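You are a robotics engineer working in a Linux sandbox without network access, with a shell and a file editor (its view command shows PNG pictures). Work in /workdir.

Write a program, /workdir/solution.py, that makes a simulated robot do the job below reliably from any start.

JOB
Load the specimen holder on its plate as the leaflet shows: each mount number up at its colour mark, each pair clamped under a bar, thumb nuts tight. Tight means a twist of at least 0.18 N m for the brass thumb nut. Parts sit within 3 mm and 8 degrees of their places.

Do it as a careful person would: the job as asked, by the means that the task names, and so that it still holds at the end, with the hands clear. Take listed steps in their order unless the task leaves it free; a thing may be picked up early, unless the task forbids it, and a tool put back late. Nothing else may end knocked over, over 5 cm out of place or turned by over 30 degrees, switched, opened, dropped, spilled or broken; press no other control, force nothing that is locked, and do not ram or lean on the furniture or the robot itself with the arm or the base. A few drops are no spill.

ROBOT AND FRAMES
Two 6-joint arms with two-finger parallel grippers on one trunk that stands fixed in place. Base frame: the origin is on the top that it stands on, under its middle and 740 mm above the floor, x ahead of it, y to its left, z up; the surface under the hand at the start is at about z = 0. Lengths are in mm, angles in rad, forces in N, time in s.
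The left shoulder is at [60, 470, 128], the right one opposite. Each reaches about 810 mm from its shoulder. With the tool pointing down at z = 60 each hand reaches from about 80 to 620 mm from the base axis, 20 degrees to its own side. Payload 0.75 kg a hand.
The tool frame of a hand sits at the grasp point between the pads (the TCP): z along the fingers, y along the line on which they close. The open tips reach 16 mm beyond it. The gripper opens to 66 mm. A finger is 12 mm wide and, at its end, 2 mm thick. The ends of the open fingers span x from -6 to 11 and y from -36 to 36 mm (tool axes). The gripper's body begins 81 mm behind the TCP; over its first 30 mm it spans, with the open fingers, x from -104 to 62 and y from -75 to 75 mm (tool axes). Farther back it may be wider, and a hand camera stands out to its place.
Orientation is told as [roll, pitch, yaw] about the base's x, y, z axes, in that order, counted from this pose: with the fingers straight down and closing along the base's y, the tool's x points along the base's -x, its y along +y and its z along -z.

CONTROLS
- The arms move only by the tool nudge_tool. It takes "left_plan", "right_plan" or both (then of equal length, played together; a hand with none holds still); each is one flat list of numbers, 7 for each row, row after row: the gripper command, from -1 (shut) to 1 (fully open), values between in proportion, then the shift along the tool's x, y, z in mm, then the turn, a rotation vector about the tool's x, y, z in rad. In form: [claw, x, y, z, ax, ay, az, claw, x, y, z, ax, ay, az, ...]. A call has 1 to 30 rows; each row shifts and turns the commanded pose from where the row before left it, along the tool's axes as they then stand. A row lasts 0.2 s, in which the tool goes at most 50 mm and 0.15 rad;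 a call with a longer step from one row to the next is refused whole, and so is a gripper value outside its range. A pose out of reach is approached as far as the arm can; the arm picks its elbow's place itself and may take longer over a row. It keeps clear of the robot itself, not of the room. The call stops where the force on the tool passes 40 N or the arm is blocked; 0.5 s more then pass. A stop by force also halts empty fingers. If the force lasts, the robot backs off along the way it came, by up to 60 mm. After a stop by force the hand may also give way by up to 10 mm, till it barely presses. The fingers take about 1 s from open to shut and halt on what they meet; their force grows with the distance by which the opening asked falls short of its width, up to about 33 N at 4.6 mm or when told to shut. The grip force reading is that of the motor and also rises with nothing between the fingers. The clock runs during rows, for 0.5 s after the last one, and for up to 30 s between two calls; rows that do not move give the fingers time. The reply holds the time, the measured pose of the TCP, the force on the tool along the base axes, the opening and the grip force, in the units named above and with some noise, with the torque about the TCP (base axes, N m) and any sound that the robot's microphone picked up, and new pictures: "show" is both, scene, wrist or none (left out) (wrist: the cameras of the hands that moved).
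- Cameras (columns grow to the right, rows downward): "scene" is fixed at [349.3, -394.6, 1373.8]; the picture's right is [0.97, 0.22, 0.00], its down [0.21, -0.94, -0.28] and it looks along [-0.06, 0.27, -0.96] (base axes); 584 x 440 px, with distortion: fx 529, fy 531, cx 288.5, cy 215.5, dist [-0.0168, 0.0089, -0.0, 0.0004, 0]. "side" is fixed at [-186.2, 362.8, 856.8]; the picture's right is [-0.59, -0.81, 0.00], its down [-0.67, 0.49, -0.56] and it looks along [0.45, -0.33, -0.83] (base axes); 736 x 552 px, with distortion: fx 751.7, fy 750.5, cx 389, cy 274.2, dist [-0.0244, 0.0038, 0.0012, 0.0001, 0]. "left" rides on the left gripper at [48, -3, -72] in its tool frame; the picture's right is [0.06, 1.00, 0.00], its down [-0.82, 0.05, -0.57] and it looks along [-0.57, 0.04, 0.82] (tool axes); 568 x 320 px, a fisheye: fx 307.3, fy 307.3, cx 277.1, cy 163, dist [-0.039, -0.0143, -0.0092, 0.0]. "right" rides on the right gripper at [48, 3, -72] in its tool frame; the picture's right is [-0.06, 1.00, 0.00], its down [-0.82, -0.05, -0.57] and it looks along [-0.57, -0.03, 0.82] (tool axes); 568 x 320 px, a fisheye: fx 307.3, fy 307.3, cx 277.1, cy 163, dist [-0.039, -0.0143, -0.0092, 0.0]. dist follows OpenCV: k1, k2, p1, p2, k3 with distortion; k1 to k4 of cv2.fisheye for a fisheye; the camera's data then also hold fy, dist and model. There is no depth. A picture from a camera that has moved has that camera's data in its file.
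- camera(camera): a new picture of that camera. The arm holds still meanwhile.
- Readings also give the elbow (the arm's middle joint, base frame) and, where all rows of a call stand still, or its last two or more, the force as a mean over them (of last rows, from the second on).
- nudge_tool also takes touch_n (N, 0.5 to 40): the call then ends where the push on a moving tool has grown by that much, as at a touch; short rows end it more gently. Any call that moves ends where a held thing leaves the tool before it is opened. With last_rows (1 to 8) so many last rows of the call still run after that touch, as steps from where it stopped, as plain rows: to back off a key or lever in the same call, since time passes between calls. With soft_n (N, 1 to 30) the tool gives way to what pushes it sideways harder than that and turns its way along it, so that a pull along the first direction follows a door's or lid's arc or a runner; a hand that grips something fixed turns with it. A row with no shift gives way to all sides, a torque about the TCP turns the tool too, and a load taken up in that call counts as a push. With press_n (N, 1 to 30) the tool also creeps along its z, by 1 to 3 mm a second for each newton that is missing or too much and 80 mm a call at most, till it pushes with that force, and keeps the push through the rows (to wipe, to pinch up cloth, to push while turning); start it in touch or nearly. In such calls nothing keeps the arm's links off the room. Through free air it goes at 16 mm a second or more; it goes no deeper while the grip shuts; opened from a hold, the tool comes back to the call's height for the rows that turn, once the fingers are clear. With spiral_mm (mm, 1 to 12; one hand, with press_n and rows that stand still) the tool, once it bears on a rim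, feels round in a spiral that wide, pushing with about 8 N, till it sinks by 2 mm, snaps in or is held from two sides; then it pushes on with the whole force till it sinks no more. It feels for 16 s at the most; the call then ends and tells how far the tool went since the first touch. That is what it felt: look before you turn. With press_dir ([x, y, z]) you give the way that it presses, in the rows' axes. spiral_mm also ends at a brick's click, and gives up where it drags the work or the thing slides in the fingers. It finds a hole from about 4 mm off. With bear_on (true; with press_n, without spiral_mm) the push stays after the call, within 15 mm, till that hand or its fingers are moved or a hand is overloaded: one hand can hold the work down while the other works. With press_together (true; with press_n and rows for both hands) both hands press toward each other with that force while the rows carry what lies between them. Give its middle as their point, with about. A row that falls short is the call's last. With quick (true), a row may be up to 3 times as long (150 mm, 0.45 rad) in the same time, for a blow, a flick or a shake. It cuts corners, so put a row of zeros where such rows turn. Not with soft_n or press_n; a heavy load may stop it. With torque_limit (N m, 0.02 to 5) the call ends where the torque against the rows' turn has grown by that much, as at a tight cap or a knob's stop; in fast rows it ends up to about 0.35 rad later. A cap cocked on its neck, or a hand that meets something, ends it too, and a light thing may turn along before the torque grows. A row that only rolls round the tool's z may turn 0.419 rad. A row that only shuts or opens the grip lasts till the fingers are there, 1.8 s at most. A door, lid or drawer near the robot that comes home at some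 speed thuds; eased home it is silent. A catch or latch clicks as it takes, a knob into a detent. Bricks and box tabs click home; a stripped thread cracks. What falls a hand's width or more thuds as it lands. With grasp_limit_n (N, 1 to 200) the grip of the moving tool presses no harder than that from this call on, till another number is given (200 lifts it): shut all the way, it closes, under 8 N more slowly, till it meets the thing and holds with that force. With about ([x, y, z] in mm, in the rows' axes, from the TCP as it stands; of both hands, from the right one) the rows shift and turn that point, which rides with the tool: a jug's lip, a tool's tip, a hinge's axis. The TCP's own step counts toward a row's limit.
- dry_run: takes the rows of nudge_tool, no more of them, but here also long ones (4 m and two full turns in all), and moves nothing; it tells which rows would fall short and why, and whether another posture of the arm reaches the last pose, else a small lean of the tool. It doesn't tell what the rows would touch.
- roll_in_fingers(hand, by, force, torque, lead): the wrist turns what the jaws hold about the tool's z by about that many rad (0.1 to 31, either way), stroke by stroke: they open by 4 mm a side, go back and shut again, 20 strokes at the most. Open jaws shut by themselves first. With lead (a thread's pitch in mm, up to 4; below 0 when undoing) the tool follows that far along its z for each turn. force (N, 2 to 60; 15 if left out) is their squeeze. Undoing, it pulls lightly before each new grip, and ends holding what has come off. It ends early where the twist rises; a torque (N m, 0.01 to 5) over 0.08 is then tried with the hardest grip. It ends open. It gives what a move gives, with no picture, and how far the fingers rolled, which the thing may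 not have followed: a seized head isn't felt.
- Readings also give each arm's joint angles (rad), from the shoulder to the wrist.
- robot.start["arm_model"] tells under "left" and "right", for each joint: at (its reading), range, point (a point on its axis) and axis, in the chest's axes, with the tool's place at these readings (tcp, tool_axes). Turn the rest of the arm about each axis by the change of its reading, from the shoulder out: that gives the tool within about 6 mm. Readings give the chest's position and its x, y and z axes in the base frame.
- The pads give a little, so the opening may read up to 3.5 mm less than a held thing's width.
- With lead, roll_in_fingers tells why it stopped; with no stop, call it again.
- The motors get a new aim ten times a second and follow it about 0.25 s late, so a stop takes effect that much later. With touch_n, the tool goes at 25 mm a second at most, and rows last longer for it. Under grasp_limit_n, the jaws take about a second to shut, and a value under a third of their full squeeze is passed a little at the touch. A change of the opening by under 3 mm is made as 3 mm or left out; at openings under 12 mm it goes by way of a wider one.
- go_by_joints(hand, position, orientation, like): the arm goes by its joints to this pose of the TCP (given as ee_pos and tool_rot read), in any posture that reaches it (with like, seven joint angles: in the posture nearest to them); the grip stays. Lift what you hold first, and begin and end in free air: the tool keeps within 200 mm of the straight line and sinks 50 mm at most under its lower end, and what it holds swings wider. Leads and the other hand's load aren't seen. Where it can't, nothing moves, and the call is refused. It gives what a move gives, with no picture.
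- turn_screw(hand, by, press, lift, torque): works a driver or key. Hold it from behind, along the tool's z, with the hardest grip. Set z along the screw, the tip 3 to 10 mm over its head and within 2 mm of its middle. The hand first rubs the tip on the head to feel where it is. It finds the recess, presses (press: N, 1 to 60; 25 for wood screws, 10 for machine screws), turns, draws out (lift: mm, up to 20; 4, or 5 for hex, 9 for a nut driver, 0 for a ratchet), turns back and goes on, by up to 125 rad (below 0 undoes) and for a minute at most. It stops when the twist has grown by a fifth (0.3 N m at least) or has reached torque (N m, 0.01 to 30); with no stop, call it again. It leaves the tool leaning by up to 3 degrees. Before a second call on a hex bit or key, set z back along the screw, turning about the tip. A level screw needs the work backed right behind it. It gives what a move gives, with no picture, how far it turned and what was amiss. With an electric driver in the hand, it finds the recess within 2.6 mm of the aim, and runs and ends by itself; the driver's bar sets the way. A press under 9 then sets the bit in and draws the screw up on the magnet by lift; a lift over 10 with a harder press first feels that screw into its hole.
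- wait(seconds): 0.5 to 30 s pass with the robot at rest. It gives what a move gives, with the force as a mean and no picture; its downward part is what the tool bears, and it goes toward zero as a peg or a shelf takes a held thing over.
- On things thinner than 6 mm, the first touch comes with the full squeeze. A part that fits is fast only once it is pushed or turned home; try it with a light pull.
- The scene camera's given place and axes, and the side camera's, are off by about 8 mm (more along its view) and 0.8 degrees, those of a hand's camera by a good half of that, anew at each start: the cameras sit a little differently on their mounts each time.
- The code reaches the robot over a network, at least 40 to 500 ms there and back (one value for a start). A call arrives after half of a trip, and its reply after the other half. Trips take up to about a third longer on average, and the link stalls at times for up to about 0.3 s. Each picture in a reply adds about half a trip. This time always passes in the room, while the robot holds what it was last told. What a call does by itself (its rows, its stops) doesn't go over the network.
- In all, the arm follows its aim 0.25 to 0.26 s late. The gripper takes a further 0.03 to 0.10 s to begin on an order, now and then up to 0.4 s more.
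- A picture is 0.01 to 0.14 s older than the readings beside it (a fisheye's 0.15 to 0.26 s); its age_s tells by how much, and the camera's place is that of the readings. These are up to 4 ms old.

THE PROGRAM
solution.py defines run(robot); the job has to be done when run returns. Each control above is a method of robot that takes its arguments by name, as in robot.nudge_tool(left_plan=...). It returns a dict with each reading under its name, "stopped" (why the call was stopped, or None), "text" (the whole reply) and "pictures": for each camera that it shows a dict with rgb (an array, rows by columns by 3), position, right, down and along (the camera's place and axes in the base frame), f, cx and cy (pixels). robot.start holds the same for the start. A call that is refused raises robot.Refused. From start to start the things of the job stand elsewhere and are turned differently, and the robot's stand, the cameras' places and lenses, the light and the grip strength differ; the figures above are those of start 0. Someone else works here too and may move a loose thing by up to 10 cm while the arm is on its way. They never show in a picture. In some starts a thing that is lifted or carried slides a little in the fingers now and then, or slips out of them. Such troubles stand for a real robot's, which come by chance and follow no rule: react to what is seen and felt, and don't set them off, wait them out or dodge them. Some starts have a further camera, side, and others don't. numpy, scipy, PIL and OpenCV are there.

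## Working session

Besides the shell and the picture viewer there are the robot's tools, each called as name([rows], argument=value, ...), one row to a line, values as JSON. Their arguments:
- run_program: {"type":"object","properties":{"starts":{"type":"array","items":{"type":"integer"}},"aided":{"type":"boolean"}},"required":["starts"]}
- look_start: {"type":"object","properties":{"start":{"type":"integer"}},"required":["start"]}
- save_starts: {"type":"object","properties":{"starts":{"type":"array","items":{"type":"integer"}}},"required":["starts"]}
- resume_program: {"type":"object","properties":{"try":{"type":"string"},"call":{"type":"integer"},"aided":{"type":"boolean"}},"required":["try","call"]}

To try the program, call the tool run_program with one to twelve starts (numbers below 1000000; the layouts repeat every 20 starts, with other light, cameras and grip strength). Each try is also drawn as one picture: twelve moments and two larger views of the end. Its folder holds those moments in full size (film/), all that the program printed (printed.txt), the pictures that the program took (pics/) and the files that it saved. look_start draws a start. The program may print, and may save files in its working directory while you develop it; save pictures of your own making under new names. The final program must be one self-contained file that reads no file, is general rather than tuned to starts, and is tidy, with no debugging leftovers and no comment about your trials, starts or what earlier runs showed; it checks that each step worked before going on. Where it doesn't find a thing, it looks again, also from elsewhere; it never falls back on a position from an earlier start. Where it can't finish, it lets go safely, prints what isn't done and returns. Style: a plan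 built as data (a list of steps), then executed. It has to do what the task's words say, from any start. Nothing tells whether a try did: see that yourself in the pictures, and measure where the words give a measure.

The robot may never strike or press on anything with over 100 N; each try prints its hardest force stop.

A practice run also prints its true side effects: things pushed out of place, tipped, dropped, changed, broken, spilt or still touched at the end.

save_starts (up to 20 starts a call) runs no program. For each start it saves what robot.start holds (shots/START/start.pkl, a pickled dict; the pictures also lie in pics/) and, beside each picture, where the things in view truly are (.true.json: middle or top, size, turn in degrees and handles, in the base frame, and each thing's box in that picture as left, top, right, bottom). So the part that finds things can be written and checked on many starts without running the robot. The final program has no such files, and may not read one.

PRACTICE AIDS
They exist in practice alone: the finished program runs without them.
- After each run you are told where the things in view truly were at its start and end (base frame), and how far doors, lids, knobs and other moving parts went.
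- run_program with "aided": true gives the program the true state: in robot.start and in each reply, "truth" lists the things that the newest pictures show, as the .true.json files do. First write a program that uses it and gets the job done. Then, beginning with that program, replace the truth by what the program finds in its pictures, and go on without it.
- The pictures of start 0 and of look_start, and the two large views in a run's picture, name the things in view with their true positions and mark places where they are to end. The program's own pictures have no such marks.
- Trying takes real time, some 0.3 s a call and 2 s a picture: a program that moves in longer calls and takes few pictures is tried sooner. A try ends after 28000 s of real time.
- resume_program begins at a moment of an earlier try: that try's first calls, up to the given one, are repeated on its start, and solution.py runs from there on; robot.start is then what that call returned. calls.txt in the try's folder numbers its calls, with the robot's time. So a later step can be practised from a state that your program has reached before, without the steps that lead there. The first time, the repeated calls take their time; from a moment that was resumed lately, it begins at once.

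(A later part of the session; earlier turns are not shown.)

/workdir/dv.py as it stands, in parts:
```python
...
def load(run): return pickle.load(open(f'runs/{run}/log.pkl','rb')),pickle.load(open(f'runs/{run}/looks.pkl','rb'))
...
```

```bash
cd /workdir && cat src/f_job.py; cat dv.py pics.py; ls runs | tail -20
```

```text
# ---------------------------------------------------------------- handling

@dataclass(frozen=True)
class Handling:
    width: float  # between the pads
    grip: float  # how far over its origin it is gripped
    foot: float  # how far under its origin it ends
    entry: float  # how far it slides into its seat
    grips: int  # degrees between the ways to grip it
    turns: int  # degrees between the ways it fits its seat
    leans: tuple = (0, -12, 12, -20, 20)  # of the fingers against its axis, as it goes in


HANDLING = {'disc': Handling(24, 24.5, 0, 16, 15, 360), 'mount': Handling(30, 6.5, 11, 9, 15, 15),
            'bar': Handling(16, 1.5, 5, 17, 180, 180), 'nut': Handling(26, 2, 7.5, 7, 15, 15, (0,))}
PAD = np.array([0.5, 0, 11.5])  # the spot between the pads that comes to the gripped spot
HOVER = 32
SWING = 2.8  # how far the wrist rolls either way to turn a nut
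PITCH = 1.1


@dataclass(frozen=True)
class Step:
    """A part and its seat, on the board (the disc) or on the disc (all others)."""
    name: str
    sort: tuple
    seat: np.ndarray


PLAN = [Step('disc onto the pins', ('disc', 'steel'), pose(Z * PLATE_TOP))]
PLAN += [Step(f'{c} mount {i + 1} into its pocket', ('mount', c), pose(p + Z * (LEDGE + 11)))
         for c in MARKS for i, p in enumerate(POCKETS[c])]
PLAN += [Step(f'bar over the {c} pair', ('bar', 'black'), flat(p + Z * (LEDGE + 27), MARKS[c] + np.pi / 2))
         for c, p in STUDS.items()]
PLAN += [Step(f'nut tight on the {c} pair', ('nut', 'brass'), pose(p + Z * (LEDGE + 39.5))) for c, p in STUDS.items()]


class Job(Station):

    # -- choosing how to move a part

    def strain(self, arm, T, opening, without, spare=0, wrist=0.0):
        """How awkward it is for the hand to take or leave a part at this pose; infinite if it cannot.

        With spare, room is kept for the part to sit in the fingers a little other than planned.
        """
        stretch = max(arm.stretch(T), arm.stretch(shifted(T, Z * 45)))
        if T[2, 2] > -0.6 or stretch > 0.99 - 0.015 * spare:
            return np.inf
        P = apply(T, hand_points(opening))
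        room = self.room(P, without)
        q = arm.joints_for(T, 0.99) if room.min() > 1.2 * spare - 0.2 else None
        if q is None:
            return np.inf
        overhang = np.sum((np.abs(P[:, 1]) > BOARD_HALF[1] + 10) & (P[:, 2] < 65))
        return (np.sum(np.maximum(0, 7 - room) ** 2) + 2 * (arm.links.roll_sense * q[5] - wrist) ** 2
                + 30 * (1 + T[2, 2]) + 0.1 * overhang + 800 * max(0, stretch - 0.94))

    def grasps(self, arm, part):
        """The ways for an arm to take a part, the best first: strain, tool pose in the part's frame, lean to its axis."""
        how, ways = HANDLING[part.kind], []
        for lean in how.leans if tilt_of(part.T) < 9 * DEG else range(-130, 131, 10):
            for turn in range(0, 360, how.grips):
                grasp = hand_pose(Z * how.grip, turn * DEG, lean * DEG) @ pose(-PAD)
                T = part.T @ grasp
                if abs(T[2, 1]) < 0.35:
                    strain = self.strain(arm, T, how.width + 12, part, 1) + 100 * T[2, 1] ** 2 + 3 * abs(lean)
                    ways += [(strain, grasp, lean)] * bool(strain < np.inf)
        return sorted(ways, key=lambda way: way[0])

    def placing(self, arm, part, hold, seat, period, tips=(0,), **terms):
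        """The least strain of leaving a part at a seat, and the part's pose for it in the seat's frame.

        It may be turned by any multiple of the period, and tipped about the closing line by one of the given angles.
        """
        best, foot = (np.inf, None), HANDLING[part.kind].foot
        for tip in tips:
            tipped = part.at(pose(R=rot(hold[1, :3] * tip * DEG)))
            tipped.T[2, 3] = -foot - tipped.points[:, 2].min()
            for turn in range(0, 360, period):
                offset = flat((0, 0, 0), turn * DEG) @ tipped.T
                strain = self.strain(arm, seat @ offset @ inv(hold), HANDLING[part.kind].width + 8, part, **terms) + 3 * abs(tip)
                best = min(best, (strain, offset), key=lambda b: b[0])
        return best

    def free_spots(self, part):
        """Places on the board to leave a part for the while, the nearest first."""
        spots = [flat((x, y, BOARD_TOP + HANDLING[part.kind].foot), np.pi / 2)
                 for x in (-111, -65, -20, 25, 70) for y in range(-360, 81, 20) if x < -100 or y < -120]
        things = [t for t in self.loose if t is not part]
        spots = [T for T in spots if float_height(part.at(T), self.supports()) > -1
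                 and all(t.distance(part.at(T).points).min() > 22 for t in things)]
        return sorted(spots, key=lambda T: np.linalg.norm(T[:3, 3] - part.p))

    def choose(self, parts, seat):
        """The part, arm and grasp to go on with, and a spot on the way if the part cannot go straight to its seat."""
        how = HANDLING[parts[0].kind]
        ways = []
        for part, arm in itertools.product(parts, self.arms.values()):
            grasps = self.grasps(arm, part)
            if how.turns == how.grips == 15:  # round: its turn in the hand does not matter at the seat
                grasps = {lean: (strain, grasp, lean) for strain, grasp, lean in reversed(grasps)}.values()
            extra = 100 * max(0, 0.7 - part.score) + 5 * (arm.side not in self.busy)
            ways += [(strain + extra, part, arm, grasp, lean) for strain, grasp, lean in grasps]
        ways.sort(key=lambda way: way[0])
        best, direct = np.inf, None
        for strain, part, arm, grasp, lean in ways:
            if strain < best and abs(lean) <= max(how.leans):
                strain += self.placing(arm, part, inv(grasp), seat, how.turns, spare=1)[0]
                if strain < best:
                    best, direct = strain, (part, arm, grasp, None)
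        if direct:
            return direct
        plain = inv(hand_pose(Z * how.grip) @ pose(-PAD))
        finishers = [arm for arm in self.arms.values() if self.placing(arm, parts[0], plain, seat, min(how.turns, how.grips), spare=1)[0] < np.inf]
        for _, part, arm, grasp, lean in ways:
            for spot in self.free_spots(part):
                if (any(other.stretch(shifted(hand_pose(spot[:3, 3]), Z * 60)) < 0.965 for other in finishers)
                        and self.placing(arm, part, inv(grasp), spot, how.grips, self.tips(lean), spare=1)[0] < np.inf):
                    return part, arm, grasp, spot
        raise Trouble('no hand can move it')

    @staticmethod
    def tips(lean):
        return range(-20, 21, 5) if abs(lean) > 20 else (0,)

    # -- taking and leaving

    def pick(self, arm, part, grasp):
        """Takes a part, unless a close look shows it other than it seemed."""
        how, seemed = HANDLING[part.kind], part.T
        arm.grip = how.width + 12
        self.travel(arm, part.T @ grasp @ pose((10, 0, -HOVER)))
        view = self.look(arm)
        if part in self.loose and part.score < 0.8:
            better = recognise(view, part.kind, part.colour, view.pixels(part.p), self.supports(), self.others(part))
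            if better and better.score > part.score + 0.04:
                self.loose[self.loose.index(part)] = better
        change, T = gap(part.T, seemed), part.T @ grasp
        log(' pick', part.kind, part.colour, part.p, round(part.score, 2), 'change', change[:3], change[3:] / DEG, truth(part))  #dev
        if (part not in self.loose or np.linalg.norm(change[:3]) > 8 or np.linalg.norm(change[3:]) > 10 * DEG
                or self.strain(arm, T, arm.grip, part) == np.inf):
            return False
        arm.move(T @ pose(-Z * 18), T @ pose(-Z * 4), pace=10)
        arm.settle(T, 1.3)
        log('   at', gap(T, arm.tool)[:3])  #dev
        arm.set_grip(0)
        log('   gripped', arm.opening, arm.reply[arm.side + '_grasp_force'])  #dev
        self.loose.remove(part)
        if not -5 < arm.opening - how.width < 2:
            raise Trouble('the fingers did not close on it')
        self.held, self.hold = part, inv(arm.tool) @ part.T
        self.hold[1, 3] -= apply(self.hold, Z * how.grip)[1]
        return True

    def carry(self, arm, T):
        """Takes the held part to a pose and looks from there."""
        self.travel(arm, T @ inv(self.hold))
        self.check_grip(arm)
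        return self.look(arm)

    def check_grip(self, arm):
        if arm.opening < HANDLING[self.held.kind].width - 6:
            raise Trouble('it slipped out of the fingers')

    def let_go(self, arm):
        """Opens the fingers as far as there is room, and draws the hand back."""
        part, width = self.held, HANDLING[self.held.kind].width
        part.T, self.held = arm.tool @ self.hold, None
        roomy = self.room(apply(arm.tool, hand_points(width + 12))).min() > 1.5
        arm.set_grip(width + (12 if roomy else 7))
        arm.move(arm.tool @ pose(-Z * HOVER), pace=8)
        return part

    def set_down(self, arm, spot):
        """Leaves the held part upright at a free spot."""
        part, how = self.held, HANDLING[self.held.kind]
        for attempt in range(2):
            lean = np.arccos(-self.hold[2, 2]) / DEG
            offset = self.placing(arm, part, self.hold, spot, how.grips, self.tips(lean))[1]
            if offset is None:
                raise Trouble('there is no room to put it down')
            if attempt == 0:
                self.carry(arm, shifted(spot @ offset, Z * 26))
        if any(t.distance(part.at(spot).points).min() < 8 for t in self.loose):
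            raise Trouble('something is in the way')
        T = spot @ offset @ inv(self.hold)
        arm.move(shifted(T, Z * 5), pace=10)
        arm.move(shifted(T, -Z * 1), pace=3, trust=0)
        log(' set down', gap(T, arm.tool)[:3])  #dev
        self.loose.append(self.let_go(arm))
        part.T = pose(spot[:3, 3], levelled(part.T)[:3, :3])
        self.look(arm)

    def fetch(self, step):
        """Gets a part for this step into a hand that can put it in its seat."""
        for leg in range(8):
            part, arm, grasp, spot = self.choose(self.find(step.sort), self.host().T @ step.seat)
            log('choose', arm.side, part.p, round(tilt_of(part.T) / DEG), None if spot is None else spot[:3, 3])  #dev
            if self.pick(arm, part, grasp):
                if spot is None:
                    return arm
                self.set_down(arm, spot)
        raise Trouble('it cannot be got hold of')

    # -- putting parts in

    def host(self):
        """What the next part goes onto."""
        return self.placed[0] if self.placed else BOARD

    def sight_host(self, view):
        """The pose of what the next part goes onto, as this view shows it."""
        seen = self.host().at(self.host().T)
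        match = align(view, seen, self.others(self.host()), spread(1.5, np.array([0.4, 0.4, 1])))
        log('   host', match.hits, round(match.share, 2), gap(seen.T, self.host().T)[:3], gap(seen.T, self.host().T)[3:] / DEG)  #dev
        return seen.T if match.share > 0.5 and match.hits > 40 else self.host().T

    def line_up(self, arm, step):
        """Brings the held part close over its seat, and tells where that is."""
        part, how = self.held, HANDLING[self.held.kind]
        seat = self.host().T @ step.seat
        offset = self.placing(arm, part, self.hold, seat, how.turns, wrist=-SWING * (part.kind == 'nut'))[1]
        if offset is None:
            raise Trouble('the hand has no room at its seat')
        above = max(how.entry + 12, PLATE_TOP + STUD_TOP + 10 + how.foot - seat[2, 3] if self.placed else 0)
        view = self.carry(arm, shifted(seat @ offset, Z * above))
        for attempt in range(3):
            goal = self.sight_host(view) @ step.seat @ offset
            if np.linalg.norm(self.miss(arm, goal)[:2]) < 3 and self.miss(arm, goal)[2] < how.entry + 15:
                break
            arm.settle(shifted(goal, Z * self.miss(arm, goal)[2]) @ inv(self.hold), 2.5)
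            arm.move(shifted(goal, Z * (how.entry + 11)) @ inv(self.hold), pace=10)
            view = self.look(arm)
        return goal

    def miss(self, arm, goal):
        return gap(arm.tool @ self.hold, goal)

    def lower(self, arm, goal, height, trust=0.0):
        """Takes the held part to that height over the goal, and tells by how much it stays higher."""
        arm.move(shifted(goal, Z * height) @ inv(self.hold), pace=5, trust=trust)
        log('   lower', height, self.miss(arm, goal)[:3], self.miss(arm, goal)[3:] / DEG, arm.reply[arm.side + '_ft_force'])  #dev
        return self.miss(arm, goal)[2] - height

    def approach(self, arm, goal):
        """Lowers the held part to just over the mouth of its seat, in steps that each correct the one before."""
        entry = HANDLING[self.held.kind].entry
        for height in (8, 5.5, 3.5, 2.5, 2):
            self.lower(arm, goal, entry + height, 0.5)
            if height < 4 and np.linalg.norm(self.miss(arm, goal)[:2]) < 0.8:
                break

    def slide_in(self, arm, goal):
        """Slides the held part into its seat, with a wiggle where it catches, and tells if it got home."""
        entry = HANDLING[self.held.kind].entry
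        for height in (entry - 5, -4):
            lag = self.lower(arm, goal, height)
            for radius in (2, 3.5, 5):
                if lag < (3 if height > 0 else 5.5):
                    break
                arm.wiggle(radius)
                lag = self.miss(arm, goal)[2] - height
                log('   wiggled', radius, self.miss(arm, goal)[:3], arm.reply[arm.side + '_ft_force'])  #dev
            if lag > (3.5 if height > 0 else 6.5):
                return False
        return True

    def start_thread(self, arm, goal):
        """Sets the held nut on its stud and turns it, and tells if the thread drew it down."""
        self.lower(arm, goal, HANDLING['nut'].entry - 3)
        before = self.miss(arm, goal)[2]
        for to in np.linspace(arm.wrist, SWING, 5)[1:]:  #dev
            arm.roll(to)  #dev
            log('   first', round(to, 1), self.miss(arm, goal)[:3], arm.reply[arm.side + '_ft_force'], arm.reply[arm.side + '_torque'], truth(self.held))  #dev
        arm.roll(SWING)
        miss = self.miss(arm, goal)
        if before - miss[2] > 0.5 and np.linalg.norm(miss[:2]) < 2.5:
            return True
        arm.roll(-SWING)
        return False

    def screw_down(self, arm, goal):
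        """Turns the nut on, stroke by stroke, till it is tight."""
        how, height = HANDLING['nut'], self.miss(arm, goal)[2]
        for stroke in range(10):
            arm.grip = how.width + 9
            arm.roll(-SWING)
            at = lambda z: pose(goal[:3, 3] + Z * (z + how.grip), hand_pose((0, 0, 0), yaw_of(arm.tool) + np.pi)[:3, :3]) @ pose(-Z * PAD[2])
            arm.move(at(max(height, 0)))
            log('   regrip', gap(arm.tool, at(max(height, 0)))[:3])  #dev
            arm.grip, arm.squeeze = 0, 15
            before = arm.tool[2, 3]
            arm.roll(SWING)
            height -= PITCH * SWING / np.pi
            twist = arm.reply[arm.side + '_torque'][2]
            log('   stroke', round(height, 1), round(arm.tool[2, 3] - before, 2), gap(arm.tool, at(max(height, 0)))[:3], arm.reply[arm.side + '_ft_force'], twist, round(SWING - arm.wrist, 3), arm.opening, arm.reply[arm.side + '_grasp_force'], truth(self.held), arm.reply['text'].count('sound'))  #dev
            if abs(twist) > 0.25:
                break
        arm.squeeze = FIRM

    def put_in(self, arm, step):
        how = HANDLING[self.held.kind]
        for attempt in range(4):
            goal = self.line_up(arm, step)
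            self.approach(arm, goal)
            if self.start_thread(arm, goal) if self.held.kind == 'nut' else self.slide_in(arm, goal):
                break
            arm.move(shifted(arm.tool, Z * (how.entry + 14 - self.miss(arm, goal)[2])), pace=8)
        else:
            raise Trouble('it does not go into its seat')
        if self.held.kind == 'nut':
            self.screw_down(arm, goal)
        part = self.let_go(arm)
        part.T = goal
        self.placed.append(part)
        view = self.look(arm)
        seen = part.at(goal)
        match = align(view, seen, self.others(part), spread(np.array([2, 2, 2]), np.array([2, 2, 5])))
        log(' placed', step.name, match.hits, round(match.quality, 2), gap(seen.T, goal)[:3], gap(seen.T, goal)[3:] / DEG, truth(part))  #dev
        if part.kind == 'disc':
            part.T = flat((*seen.p[:2], PLATE_TOP), yaw_of(seen.T))

    def recover(self):
        """Frees the hands after trouble."""
        for side in self.busy:
            arm = self.arms[side]
            if self.held:
                arm.set_grip(HANDLING[self.held.kind].width + 10)
                self.held = None
            arm.move(shifted(arm.tool, Z * 40), pace=10)

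    def run(self):
        self.get_bearings()
        for step in PLAN:
            log('STEP', step.name)  #dev
            for attempt in range(3):
                try:
                    self.put_in(self.fetch(step), step)
                    break
                except Trouble as trouble:
                    print(f'{step.name}: {trouble}')
                    log('TROUBLE', trouble)  #dev
                    self.recover()
            else:
                return
        for arm in self.arms.values():
            self.park(arm)


def run(robot):
    Job(robot).run()
"""Rebuilds the view and known things of a recorded look."""
from u1 import *
from rec import fill
import functools
@functools.cache
def load(run): return pickle.load(open(f'runs/{run}/log.pkl','rb')),pickle.load(open(f'runs/{run}/looks.pkl','rb'))
def mk(ts):
    return [Thing(k,SHAPES[k],T,c,s) for k,c,T,s in ts]
def get(run,n):
    log,looks=load(run); n=max(k for k in looks if k<=n); L=looks[n]
    r=fill('runs/'+run,next(r for _,_,r in log[1:] if r.get('n')==n))
    v=View(r['pictures'][L['side']],L['T']); v.wood=L['wood']; v.L=L; v.n=n
    for s in(-1,1): v.cover(apply(L['tool'],finger_outline(s,L['opening'])))
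    return v,mk(L['loose']),mk(L['placed']),mk(L['held'])
def before(run,n):
    looks=load(run)[1]; L=looks[max(k for k in looks if k<n)]; return mk(L['loose']),mk(L['placed'])
def logs(v,P):
    r,g,b=np.moveaxis(np.log(v.sample(v.pixels(P[None]))[0]+0.003)-v.wood,-1,0); return np.c_[r-g,b-g,(r+g+b)/3]
def truths(run,n):
    log=load(run)[0]; y0={1:65,16:65,13:15}.get(int(run.split('start')[-1].split('_')[0])%20,-35)
    r=next(r for _,_,r in log[1:] if r.get('n')==n)
    return [(t['name'],np.array(t['centre'])-(320,y0,0),t['yaw'],t['tilt']) for t in r.get('truth',[]) if 'yaw' in t]
import sys, cv2
from rec import files
from mont import montage
run='runs/'+sys.argv[1]; F=files(run); ims=[]
for n in map(int,sys.argv[3:]):
    n=max(k for k in F if k<=n); i=cv2.imread(F[n]); cv2.putText(i,str(n),(3,14),0,.5,(0,255,255),1); ims.append(i)
montage(ims,int(sys.argv[2]),'v/m.png')
006_start14
006_start3
007_start15
007_start16
007_start3
008_start0
008_start1
009_start0
009_start1
010_start0
010_start1
010_start3
011_start0
011_start1
012_start0
013_start0
013_start3
014_start0
015_start0
015_start1
```

View /workdir/start0/pics/000_side.png

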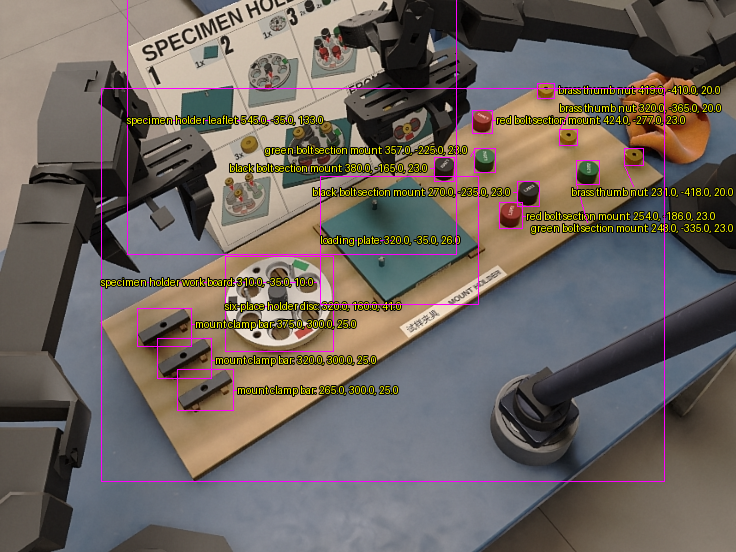

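```bash
cd /workdir && ls v | head -50; grep -n "STEP\|TROUBLE" runs/015_start1/out.txt; grep -n -A60 "STEP nut tight on the red" runs/015_start1/out.txt | cut -c1-260 | head -90
```

```text
leaf.png
m.png
m2.png
p.png
right0.png
scenes_a.png
scenes_b.png
side0.png
sides_a.png
32:[38 106] STEP disc onto the pins
49:[54 135] STEP red mount 1 into its pocket
70:[71 161] STEP red mount 2 into its pocket
92:[90 195] STEP green mount 1 into its pocket
115:[110 225] STEP green mount 2 into its pocket
140:[128 255] STEP black mount 1 into its pocket
161:[147 290] STEP black mount 2 into its pocket
182:[166 334] STEP bar over the red pair
203:[184 366] STEP bar over the green pair
224:[203 400] STEP bar over the black pair
242:[220 432] STEP nut tight on the red pair
283:[272 571] TROUBLE the left arm was stopped (stopped in row 16 (left hand): the held thing left the tool; the commanded pose is now the measured one)
328:[323 684] TROUBLE the left arm was stopped (stopped in row 16 (left hand): the force on the tool passed its limit at 46 N (the readings are from after the stop); the commanded pose is now the measured one)
396:[402 848] TROUBLE it does not go into its seat
242:[220 432] STEP nut tight on the red pair
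243-[220 432] choose right [ -59.98 -329.63   19.52] 0 [-111.  -140.    19.5]
244-[223 441]   look right 36 1.0 [-0.2  -0.07  0.07] [-0.08  0.07 -0.06]
245-[223 441]  pick nut brass [ -58.96 -329.71   19.59] 0.82 change [ 1.02 -0.07  0.07] [-0.   -0.    0.09] ('true', array([ -60., -330.,   20.]), -90.0, 0)
246-[225 446]    at [-0.57  0.82  0.02]
247-[226 447]    gripped 24.5 33.3
248-[228 451]    loose [ 0.52 -0.19 -1.04] [ 0.15  2.53 -0.02] ('true-hold', array([0.71, 0.23, 0.11]), 1)
249-[228 451]    held [0.93, 0.88] [-0.   -0.15 -0.25] [ 0.09  1.38 -0.01] at [ 0.13 -0.14 12.74]
250-[228 451]   look right 25 0.69 [-0.5  -0.14 -0.06] [ 0.17  0.05 -0.39]
251-[230 455]  set down [ 0.   -0.93 -0.17]
252-[233 459]   look right 46 1.0 [-0.36  0.7  -1.09] [0.02 0.   0.1 ]
253-[233 459] choose left [-110.91 -138.5    19.56] 0 None
254-[236 470]   look left 38 0.83 [-0.43 -0.7   0.73] [-0.07 -0.01  0.45]
255-[236 470]  pick nut brass [-111.24 -139.52   19.42] 0.83 change [-0.33 -1.02 -0.14] [ 0.    0.   -1.11] ('true', array([-111., -140.,   20.]), -60.0, 0)
256-[238 473]    at [-0.77 -0.07 -0.85]
257-[239 475]    gripped 24.7 33.3
258-[242 486]    loose [ 0.58  0.06 -0.47] [-0.08  2.33  0.01] ('true-hold', array([ 1.12, -0.04,  0.41]), 1)
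259-[242 486]    held [0.91, 0.86] [ 0.34  0.09 -0.08] [-0.12  1.54  0.  ] at [ 0.95  0.09 12.57]
260-[242 486]   look left 52 0.81 [ 1.57 -0.68  1.35] [-0.18  0.55 -0.1 ]
261-[242 486]    host 135 0.93 [-0.45 -0.34  0.68] [ 0.07 -0.1  -0.06]
262-[243 488]    lower 15 [-0.68 -0.13 13.82] [-0.05  0.38  0.39] [-2.2, 3.8, -0.7]
263-[244 489]    lower 12.5 [ 0.74 -0.29 13.89] [-0.09 -0.13  0.14] [1.5, -3.3, 0.0]
264-[245 491]    lower 10.5 [-0.34  0.35 10.67] [ 0.02  0.12 -0.05] [0.8, -0.3, 1.5]
265-[246 492]    lower 4 [-0.    0.84  5.77] [ 0.02  0.13 -0.04] [-1.0, 0.4, 11.6]
266-[247 494]    first -1.3 [0.54 0.56 5.54] [-1.2, 1.6, 4.5] [-0.25, -0.12, 0.04] ('true', array([-39.,   0.,  72.]), 32.0, 0)
267-[248 496]    first 0.1 [0.24 0.87 5.24] [0.2, 0.9, 5.0] [-0.14, -0.05, 0.04] ('true', array([-39.,   0.,  72.]), -47.0, 0)
268-[249 498]    first 1.4 [-0.17  0.61  4.24] [-2.2, 3.5, 3.7] [-0.29, -0.24, 0.05] ('true', array([-39.,   0.,  72.]), -124.0, 0)
269-[250 500]    first 2.8 [-0.44  0.28  4.12] [-1.0, 0.8, 7.2] [-0.02, 0.01, -0.01] ('true', array([-39.,  -1.,  72.]), 157.0, 0)
270-[253 506]    regrip [-0.52 -0.05  0.64]
271-[254 511]    stroke 3.1 -0.42 [-0.14  1.17  1.2 ] [1.6, -4.1, -0.1] 0.08 0.011 25.0 13.2 ('true', array([-39.,   0.,  71.]), -161.0, 0) 0
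272-[256 516]    regrip [-0.78 -0.25 -1.  ]
273-[257 521]    stroke 2.2 -0.39 [ 0.91 -0.76 -0.42] [-0.9, 1.8, 0.9] -0.02 0.01 25.0 13.4 ('true', array([-39.,   0.,  70.]), -121.0, 0) 0
274-[259 526]    regrip [-0.56  1.23 -0.38]
275-[260 531]    stroke 1.2 -0.29 [-1.63  1.94  0.31] [1.3, -4.0, 0.1] 0.03 0.009 24.8 15.4 ('true', array([-39.,   0.,  69.]), -83.0, 0) 0
276-[262 536]    regrip [ 0.13 -0.39  0.51]
277-[263 540]    stroke 0.2 -1.36 [ 2.26 -1.07  0.13] [-0.6, 2.5, 1.2] 0.01 0.01 24.8 12.5 ('true', array([-39.,   0.,  68.]), -38.0, 0) 0
278-[265 546]    regrip [ 0.08 -0.07  0.43]
279-[266 550]    stroke -0.8 -0.29 [-0.4   0.74  0.34] [1.6, -2.0, -0.5] 0.06 0.003 24.8 12.3 ('true', array([-39.,   0.,  67.]), 1.0, 0) 0
280-[268 556]    regrip [ 0.06 -0.75 -0.59]
281-[269 560]    stroke -1.8 -0.08 [ 1.46 -1.16 -0.67] [-1.1, 1.4, -0.2] 0.1 0.013 25.0 13.6 ('true', array([-39.,  -1.,  66.]), 103.0, 0) 0
282-[271 565]    regrip [ 1.2  -0.08  0.26]
283-[272 571] TROUBLE the left arm was stopped (stopped in row 16 (left hand): the held thing left the tool; the commanded pose is now the measured one)
284-[274 575] choose right [ 106.75 -336.07   19.46] 0 [-111.  -140.    19.5]
285-[278 592]   look right 10 0.62 [2.25 0.   1.14] [-0.05 -0.35  0.1 ]
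286-[278 592]    forget nut brass [ 106.75 -336.07   19.46] 0.08
287-[278 592]    found nut brass [ 102.83 -331.84   19.48] 0 0.84
288-[278 592]  pick nut brass [ 106.75 -336.07   19.46] 0.87 change [0. 0. 0.] [0. 0. 0.] ('true', array([ 102., -332.,   20.]), 126.0, 0)
289-[278 592] choose right [ 102.83 -331.84   19.48] 0 [-111.  -140.    19.5]
290-[280 595]   look right 11 0.65 [2.24 0.   1.17] [-0.04 -0.36  0.07]
291-[280 595]  pick nut brass [ 102.72 -331.48   19.49] 0.8 change [-0.11  0.36  0.01] [-0.   -0.   -0.02] ('true', array([ 102., -332.,   20.]), 126.0, 0)
292-[283 600]    at [0.04 0.57 0.13]
293-[284 601]    gripped 24.3 32.7
294-[286 606]    loose [ 0.62 -0.22 -1.09] [-0.25  2.33  0.02] ('true-hold', array([ 0.72, -0.39, -0.38]), 1)
295-[286 606]    held [0.87, 0.82] [ 0.1  -0.3  -0.27] [-0.27  1.11  0.  ] at [ 0.98 -0.29 14.19]
296-[286 606]   look right 27 0.9 [2.75 2.56 0.38] [ 0.25 -0.5   0.2 ]
297-[288 610]  set down [-0.08 -0.02 -0.14]
298-[291 614]   look right 46 0.92 [2.66 1.02 0.03] [ 0.03 -0.37  0.16]
299-[291 614] choose left [-111.1  -139.83   19.57] 0 None
300-[294 625]   look left 26 0.62 [ 0.   -1.27 -0.11] [-0.15  0.   -0.01]
301-[294 625]  pick nut brass [-111.49 -140.72   19.41] 0.84 change [-0.39 -0.89 -0.16] [ 0.    0.   -3.01] ('true', array([-112., -141.,   20.]), 170.0, 0)
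302-[296 628]    at [-0.8  -0.21  0.87]
```

View /workdir/v/leaf.png

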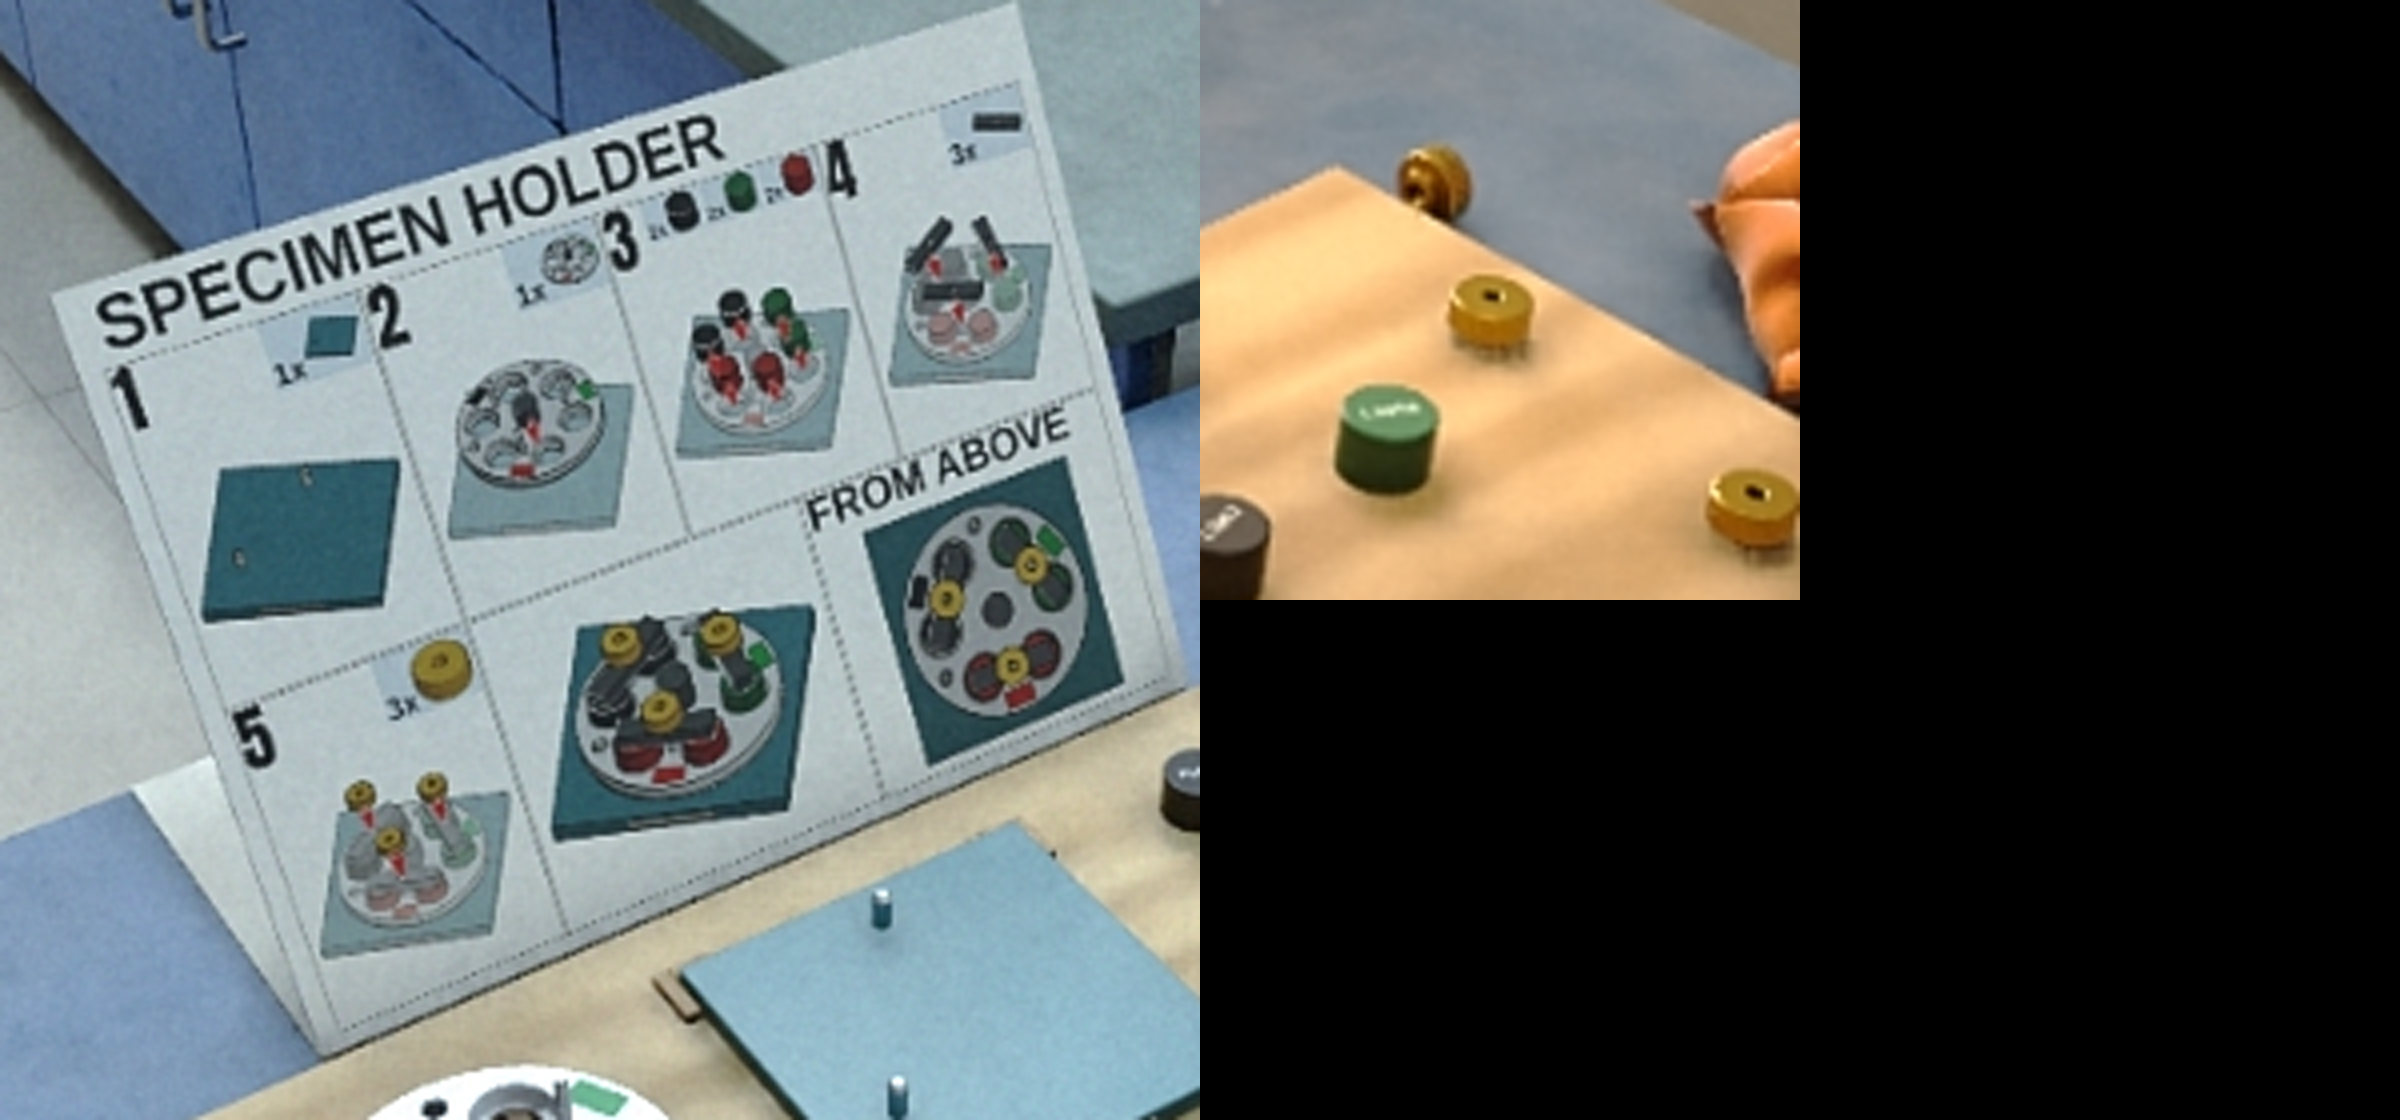

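```bash
cd /workdir && sed -n 225,275p runs/015_start1/calls.txt | cut -c1-200; cat runs/015_start1/printed.txt | head -30; python - <<'E'
import pickle
log=pickle.load(open('runs/015_start1/log.pkl','rb'))
for n,k,r in log[1:]:
    if r.get('n') in (269,272): print(r['text']); print(r.get('truth'))
E
```

```text
225 445.6 s nudge_tool
226 447.1 s nudge_tool
227 451.0 s nudge_tool
228 451.2 s camera
229 453.1 s nudge_tool
230 454.6 s nudge_tool
231 456.3 s nudge_tool
232 458.6 s nudge_tool
233 458.8 s camera
234 464.8 s nudge_tool
235 469.7 s nudge_tool
236 469.9 s camera
237 472.2 s nudge_tool
238 473.3 s nudge_tool
239 474.6 s nudge_tool
240 481.6 s nudge_tool
241 485.5 s nudge_tool
242 485.7 s camera
243 488.1 s nudge_tool
244 489.3 s nudge_tool
245 490.6 s nudge_tool
246 492.1 s nudge_tool
247 494.0 s nudge_tool
248 495.9 s nudge_tool
249 497.8 s nudge_tool
250 499.7 s nudge_tool
251 501.0 s nudge_tool
252 505.1 s nudge_tool
253 506.3 s nudge_tool
254 510.8 s nudge_tool
255 514.9 s nudge_tool
256 516.0 s nudge_tool
257 520.8 s nudge_tool
258 525.0 s nudge_tool
259 526.1 s nudge_tool
260 530.8 s nudge_tool
261 534.9 s nudge_tool
262 536.0 s nudge_tool
263 540.5 s nudge_tool
264 544.6 s nudge_tool
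265 545.7 s nudge_tool
266 550.3 s nudge_tool
267 554.4 s nudge_tool
268 555.5 s nudge_tool
269 560.0 s nudge_tool
270 564.1 s nudge_tool
271 565.2 s nudge_tool
272 570.8 s nudge_tool
273 572.5 s nudge_tool
274 574.9 s nudge_tool
275 581.9 s nudge_tool
  [272] nudge_tool stopped: stopped in row 16 (left hand): the held thing left the tool; the commanded pose is now the measured one []
nut tight on the red pair: the left arm was stopped (stopped in row 16 (left hand): the held thing left the tool; the commanded pose is now the measured one)
  [323] nudge_tool stopped: stopped in row 16 (left hand): the force on the tool passed its limit at 46 N (the readings are from after the stop); the commanded pose is now the measured one []
nut tight on the red pair: the left arm was stopped (stopped in row 16 (left hand): the force on the tool passed its limit at 46 N (the readings are from after the stop); the commanded pose is now the measured one)
nut tight on the red pair: it does not go into its seat
clock: 560.0
left_ee_pos: [279.5, 63.5, 82.0]
left_tool_rot: [0.052, -0.009, 2.461]
left_ft_force: [-1.1, 1.4, -0.2]
left_torque: [0.01, -0.05, 0.1]
left_finger_gap: 25.0
left_grasp_force: 13.6
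left_joint angles: [1.054, 0.415, 0.0, 1.484, 0.054, 1.229, -2.787]
left_elbow: [146.8, 316.8, 378.1]
right_ee_pos: [76.0, -270.1, 220.0]
right_tool_rot: [0.031, 0.002, 0.049]
right_ft_force: [0.3, -0.2, 0.5]
right_torque: [-0.01, 0.01, -0.02]
right_finger_gap: 38.3
right_grasp_force: 0.0
right_joint angles: [1.484, -0.548, 0.0, 2.103, 0.007, 1.555, 1.435]
right_elbow: [51.1, -575.1, 414.9]
left joints allow a turn about the tool's z of: [0.175, -5.76]
chest position: [-0.0, -0.1, 128.0]
chest axes: [[1.0, 0.0, 0.0], [0.0, 1.0, 0.0], [0.0, 0.0, 1.0]]
[{'name': 'six-place holder disc', 'centre': [320.0, 64.0, 45.0], 'size': [138.0, 138.0, 42.0], 'yaw': -90.0, 'tilt': 0, 'foot_top_z': [24.0, 66.0]}, {'name': 'red bolt section mount', 'centre': [281.0, 87.0, 38.0], 'size': [30.0, 30.0, 22.0], 'yaw': -48.0, 'tilt': 0, 'foot_top_z': [27.0, 49.0]}, {'name': 'red bolt section mount', 'centre': [281.0, 42.0, 38.0], 'size': [30.0, 30.0, 22.0], 'yaw': 52.0, 'tilt': 0, 'foot_top_z': [27.0, 49.0]}, {'name': 'mount clamp bar', 'centre': [281.0, 65.0, 54.0], 'size': [66.0, 16.0, 10.0], 'yaw': -90.0, 'tilt': 0, 'foot_top_z': [49.0, 59.0]}, {'name': 'green bolt section mount', 'centre': [320.0, 19.0, 38.0], 'size': [30.0, 30.0, 22.0], 'yaw': -140.0, 'tilt': 0, 'foot_top_z': [27.0, 49.0]}, {'name': 'green bolt section mount', 'centre': [359.0, 41.0, 38.0], 'size': [30.0, 30.0, 22.0], 'yaw': 10.0, 'tilt': 0, 'foot_top_z': [27.0, 49.0]}, {'name': 'mount clamp bar', 'centre': [340.0, 30.0, 54.0], 'size': [66.0, 16.0, 10.0], 'yaw': 29.0, 'tilt': 0, 'foot_top_z': [49.0, 59.0]}, {'name': 'black bolt section mount', 'centre': [359.0, 87.0, 38.0], 'size': [30.0, 30.0, 22.0], 'yaw': -107.0, 'tilt': 0, 'foot_top_z': [27.0, 49.0]}, {'name': 'black bolt section mount', 'centre': [320.0, 109.0, 38.0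], 'size': [30.0, 30.0, 22.0], 'yaw': 151.0, 'tilt': 0, 'foot_top_z': [27.0, 49.0]}, {'name': 'mount clamp bar', 'centre': [339.0, 98.0, 54.0], 'size': [66.0, 16.0, 10.0], 'yaw': -30.0, 'tilt': 0, 'foot_top_z': [49.0, 59.0]}, {'name': 'brass thumb nut', 'centre': [281.0, 64.0, 66.0], 'size': [26.0, 26.0, 15.0], 'yaw': 103.0, 'tilt': 0, 'foot_top_z': [59.0, 74.0]}, {'name': 'brass thumb nut', 'centre': [337.0, -284.0, 20.0], 'size': [26.0, 26.0, 15.0], 'yaw': -55.0, 'tilt': 0, 'foot_top_z': [12.0, 27.0]}, {'name': 'brass thumb nut', 'centre': [426.0, -271.0, 20.0], 'size': [26.0, 26.0, 15.0], 'yaw': 126.0, 'tilt': 0, 'foot_top_z': [12.0, 27.0]}, {'name': 'loading plate', 'centre': [320.0, 64.0, 26.0], 'size': [160.0, 160.0, 28.0], 'yaw': -90.0, 'tilt': 0, 'foot_top_z': [12.0, 40.0]}, {'name': 'specimen holder work board', 'centre': [310.0, 65.0, 10.0], 'size': [800.0, 260.0, 20.0], 'yaw': -90.0, 'tilt': 0, 'foot_top_z': [0.0, 20.0]}, {'name': 'specimen holder leaflet', 'centre': [545.0, 65.0, 133.0], 'size': [420.0, 193.0, 265.0], 'yaw': -90.0, 'tilt': 0, 'foot_top_z': [0.0, 265.0]}]
clock: 570.8
left_ee_pos: [284.9, 60.2, 87.2]
left_tool_rot: [0.058, 0.028, 2.456]
left_ft_force: [-0.7, 0.5, 0.2]
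left_torque: [-0.09, -0.02, 0.01]
left_finger_gap: 0.0
left_grasp_force: 25.9
left_joint angles: [1.051, 0.407, 0.0, 1.482, 0.047, 1.208, -2.794]
left_elbow: [146.1, 320.0, 380.0]
right_ee_pos: [76.0, -270.1, 220.1]
right_tool_rot: [0.031, 0.002, 0.049]
right_ft_force: [0.1, 0.0, 1.0]
right_torque: [-0.04, 0.02, -0.02]
right_finger_gap: 38.3
right_grasp_force: 0.0
right_joint angles: [1.484, -0.548, 0.0, 2.103, 0.007, 1.555, 1.435]
right_elbow: [51.1, -575.1, 414.9]
left joints allow a turn about the tool's z of: [0.175, -5.76]
chest position: [-0.0, -0.1, 128.0]
chest axes: [[1.0, 0.0, 0.0], [0.0, 1.0, 0.0], [0.0, 0.0, 1.0]]
stopped in row 16 (left hand): the held thing left the tool; the commanded pose is now the measured one
[{'name': 'six-place holder disc', 'centre': [316.0, 70.0, 45.0], 'size': [138.0, 138.0, 42.0], 'yaw': -91.0, 'tilt': 0, 'foot_top_z': [24.0, 66.0]}, {'name': 'red bolt section mount', 'centre': [276.0, 93.0, 38.0], 'size': [30.0, 30.0, 22.0], 'yaw': -48.0, 'tilt': 0, 'foot_top_z': [27.0, 49.0]}, {'name': 'red bolt section mount', 'centre': [276.0, 48.0, 38.0], 'size': [30.0, 30.0, 22.0], 'yaw': 52.0, 'tilt': 0, 'foot_top_z': [27.0, 49.0]}, {'name': 'mount clamp bar', 'centre': [276.0, 71.0, 54.0], 'size': [66.0, 16.0, 10.0], 'yaw': -90.0, 'tilt': 0, 'foot_top_z': [49.0, 59.0]}, {'name': 'green bolt section mount', 'centre': [315.0, 25.0, 38.0], 'size': [30.0, 30.0, 22.0], 'yaw': -140.0, 'tilt': 0, 'foot_top_z': [27.0, 49.0]}, {'name': 'green bolt section mount', 'centre': [354.0, 47.0, 38.0], 'size': [30.0, 30.0, 22.0], 'yaw': 10.0, 'tilt': 0, 'foot_top_z': [27.0, 49.0]}, {'name': 'mount clamp bar', 'centre': [335.0, 36.0, 54.0], 'size': [66.0, 16.0, 10.0], 'yaw': 29.0, 'tilt': 0, 'foot_top_z': [49.0, 59.0]}, {'name': 'black bolt section mount',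 'centre': [354.0, 92.0, 38.0], 'size': [30.0, 30.0, 22.0], 'yaw': -108.0, 'tilt': 0, 'foot_top_z': [27.0, 49.0]}, {'name': 'black bolt section mount', 'centre': [316.0, 115.0, 38.0], 'size': [30.0, 30.0, 22.0], 'yaw': 151.0, 'tilt': 0, 'foot_top_z': [27.0, 49.0]}, {'name': 'mount clamp bar', 'centre': [335.0, 104.0, 54.0], 'size': [66.0, 16.0, 10.0], 'yaw': -30.0, 'tilt': 0, 'foot_top_z': [49.0, 59.0]}, {'name': 'brass thumb nut', 'centre': [277.0, 70.0, 66.0], 'size': [26.0, 26.0, 15.0], 'yaw': 100.0, 'tilt': 0, 'foot_top_z': [59.0, 74.0]}, {'name': 'brass thumb nut', 'centre': [333.0, -280.0, 20.0], 'size': [26.0, 26.0, 15.0], 'yaw': -55.0, 'tilt': 0, 'foot_top_z': [12.0, 27.0]}, {'name': 'brass thumb nut', 'centre': [422.0, -267.0, 20.0], 'size': [26.0, 26.0, 15.0], 'yaw': 126.0, 'tilt': 0, 'foot_top_z': [12.0, 27.0]}, {'name': 'loading plate', 'centre': [316.0, 70.0, 26.0], 'size': [160.0, 160.0, 28.0], 'yaw': -90.0, 'tilt': 0, 'foot_top_z': [12.0, 40.0]}, {'name': 'specimen holder work board', 'centre': [307.0, 69.0, 10.0], 'size': [800.0, 260.0, 20.0], 'yaw': -90.0, 'tilt': 0, 'foot_top_z': [0.0, 20.0]}, {'name': 'specimen holder leaflet', 'centre': [545.0, 65.0, 133.0], 'size': [420.0, 193.0, 265.0], 'yaw': -90.0, 'tilt': 0, 'foot_top_z': [0.0, 265.0]}]
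```

```bash
cd /workdir && mkdir -p exp && cat > exp/n1.py <<'E'
import numpy as np
def run(robot):
    f=open('out.txt','w')
    def show(tag,r):
        T=r.get('truth',[]); nut=[t for t in T if 'nut' in t['name'] and t['centre'][2]>50]; b=[t for t in T if 'disc' in t['name']]
        print(tag,r['left_ee_pos'],r['left_tool_rot'],r['left_joint angles'][6],'F',r['left_ft_force'],'T',r['left_torque'],r['left_finger_gap'],r['left_grasp_force'],[(t['centre'],t['yaw']) for t in nut+b],r['stopped'],[l for l in r['text'].split('\n') if 'sound' in l or 'heard' in l],file=f,flush=True)
    robot.camera(camera='left')
    show('grip',robot.nudge_tool(left_plan=[-1,0,0,0,0,0,0]*2,grasp_limit_n=200))
    for i in range(26):
        show(i,robot.nudge_tool(left_plan=[-1,0,0,0,0,0,0.2,-1,0,0,0,0,0,0]))
    robot.camera(camera='left')
    show('open',robot.nudge_tool(left_plan=[0.2,0,0,0,0,0,0]*2))
E
cp solution.py bak/solution_015.py; cp exp/n1.py solution.py
```

```text
(no output)
```

resume_program(try="015_start1", call=268, aided=true)

```text
start 1: the program ran to its end; ended at 588 s after 30 calls; force stops 0; side effects: none; picture: runs/016_start1/film.png
truly, at the start (base frame, mm): six-place holder disc middle [320.0, 260.0, 41.0], turned -90.0 degrees; red bolt section mount middle [301.0, -57.0, 23.0], turned -46.0 degrees; red bolt section mount middle [363.0, -214.0, 23.0], turned 38.0 degrees; mount clamp bar middle [265.0, 400.0, 25.0], turned -90.0 degrees; green bolt section mount middle [360.0, -135.0, 23.0], turned -90.0 degrees; green bolt section mount middle [251.0, -192.0, 23.0], turned 7.0 degrees; mount clamp bar middle [320.0, 400.0, 25.0], turned -90.0 degrees; black bolt section mount middle [366.0, -86.0, 23.0], turned -108.0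 degrees; black bolt section mount middle [270.0, -135.0, 23.0], turned -90.0 degrees; mount clamp bar middle [375.0, 400.0, 25.0], turned -90.0 degrees; brass thumb nut middle [260.0, -265.0, 20.0], turned -90.0 degrees; brass thumb nut middle [337.0, -284.0, 20.0], turned -55.0 degrees; brass thumb nut middle [426.0, -271.0, 20.0], turned 126.0 degrees; orange cloth middle [279.0, -432.0, 22.0], its own corners [[346.0, -405.0, 17.0], [326.0, -517.0, 22.0], [333.0, -461.0, 52.0], [242.0, -346.0, 1.0]], 22% lying open
truly, at the end (base frame, mm): six-place holder disc middle [320.0, 64.0, 45.0], turned -90.0 degrees; red bolt section mount middle [281.0, 87.0, 38.0], turned -48.0 degrees; red bolt section mount middle [281.0, 42.0, 38.0], turned 52.0 degrees; mount clamp bar middle [281.0, 64.0, 54.0], turned -90.0 degrees; green bolt section mount middle [320.0, 19.0, 38.0], turned -140.0 degrees; green bolt section mount middle [359.0, 41.0, 38.0], turned 10.0 degrees; mount clamp bar middle [340.0, 30.0, 54.0], turned 29.0 degrees; black bolt section mount middle [359.0, 86.0, 38.0], turned -107.0 degrees; black bolt section mount middle [320.0, 109.0, 38.0], turned 151.0 degrees; mount clamp bar middle [340.0, 98.0, 54.0], turned -30.0 degrees; brass thumb nut middle [281.0, 64.0, 66.0], turned 91.0 degrees; brass thumb nut middle [337.0, -284.0, 20.0], turned -55.0 degrees; brass thumb nut middle [426.0, -271.0, 20.0], turned 126.0 degrees; loading plate middle [320.0, 64.0, 26.0], turned -90.0 degrees; specimen holder work board middle [310.0, 65.0, 10.0], turned -90.0 degrees; specimen holder leaflet middle [545.0, 65.0, 133.0], turned -90.0 degrees
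```

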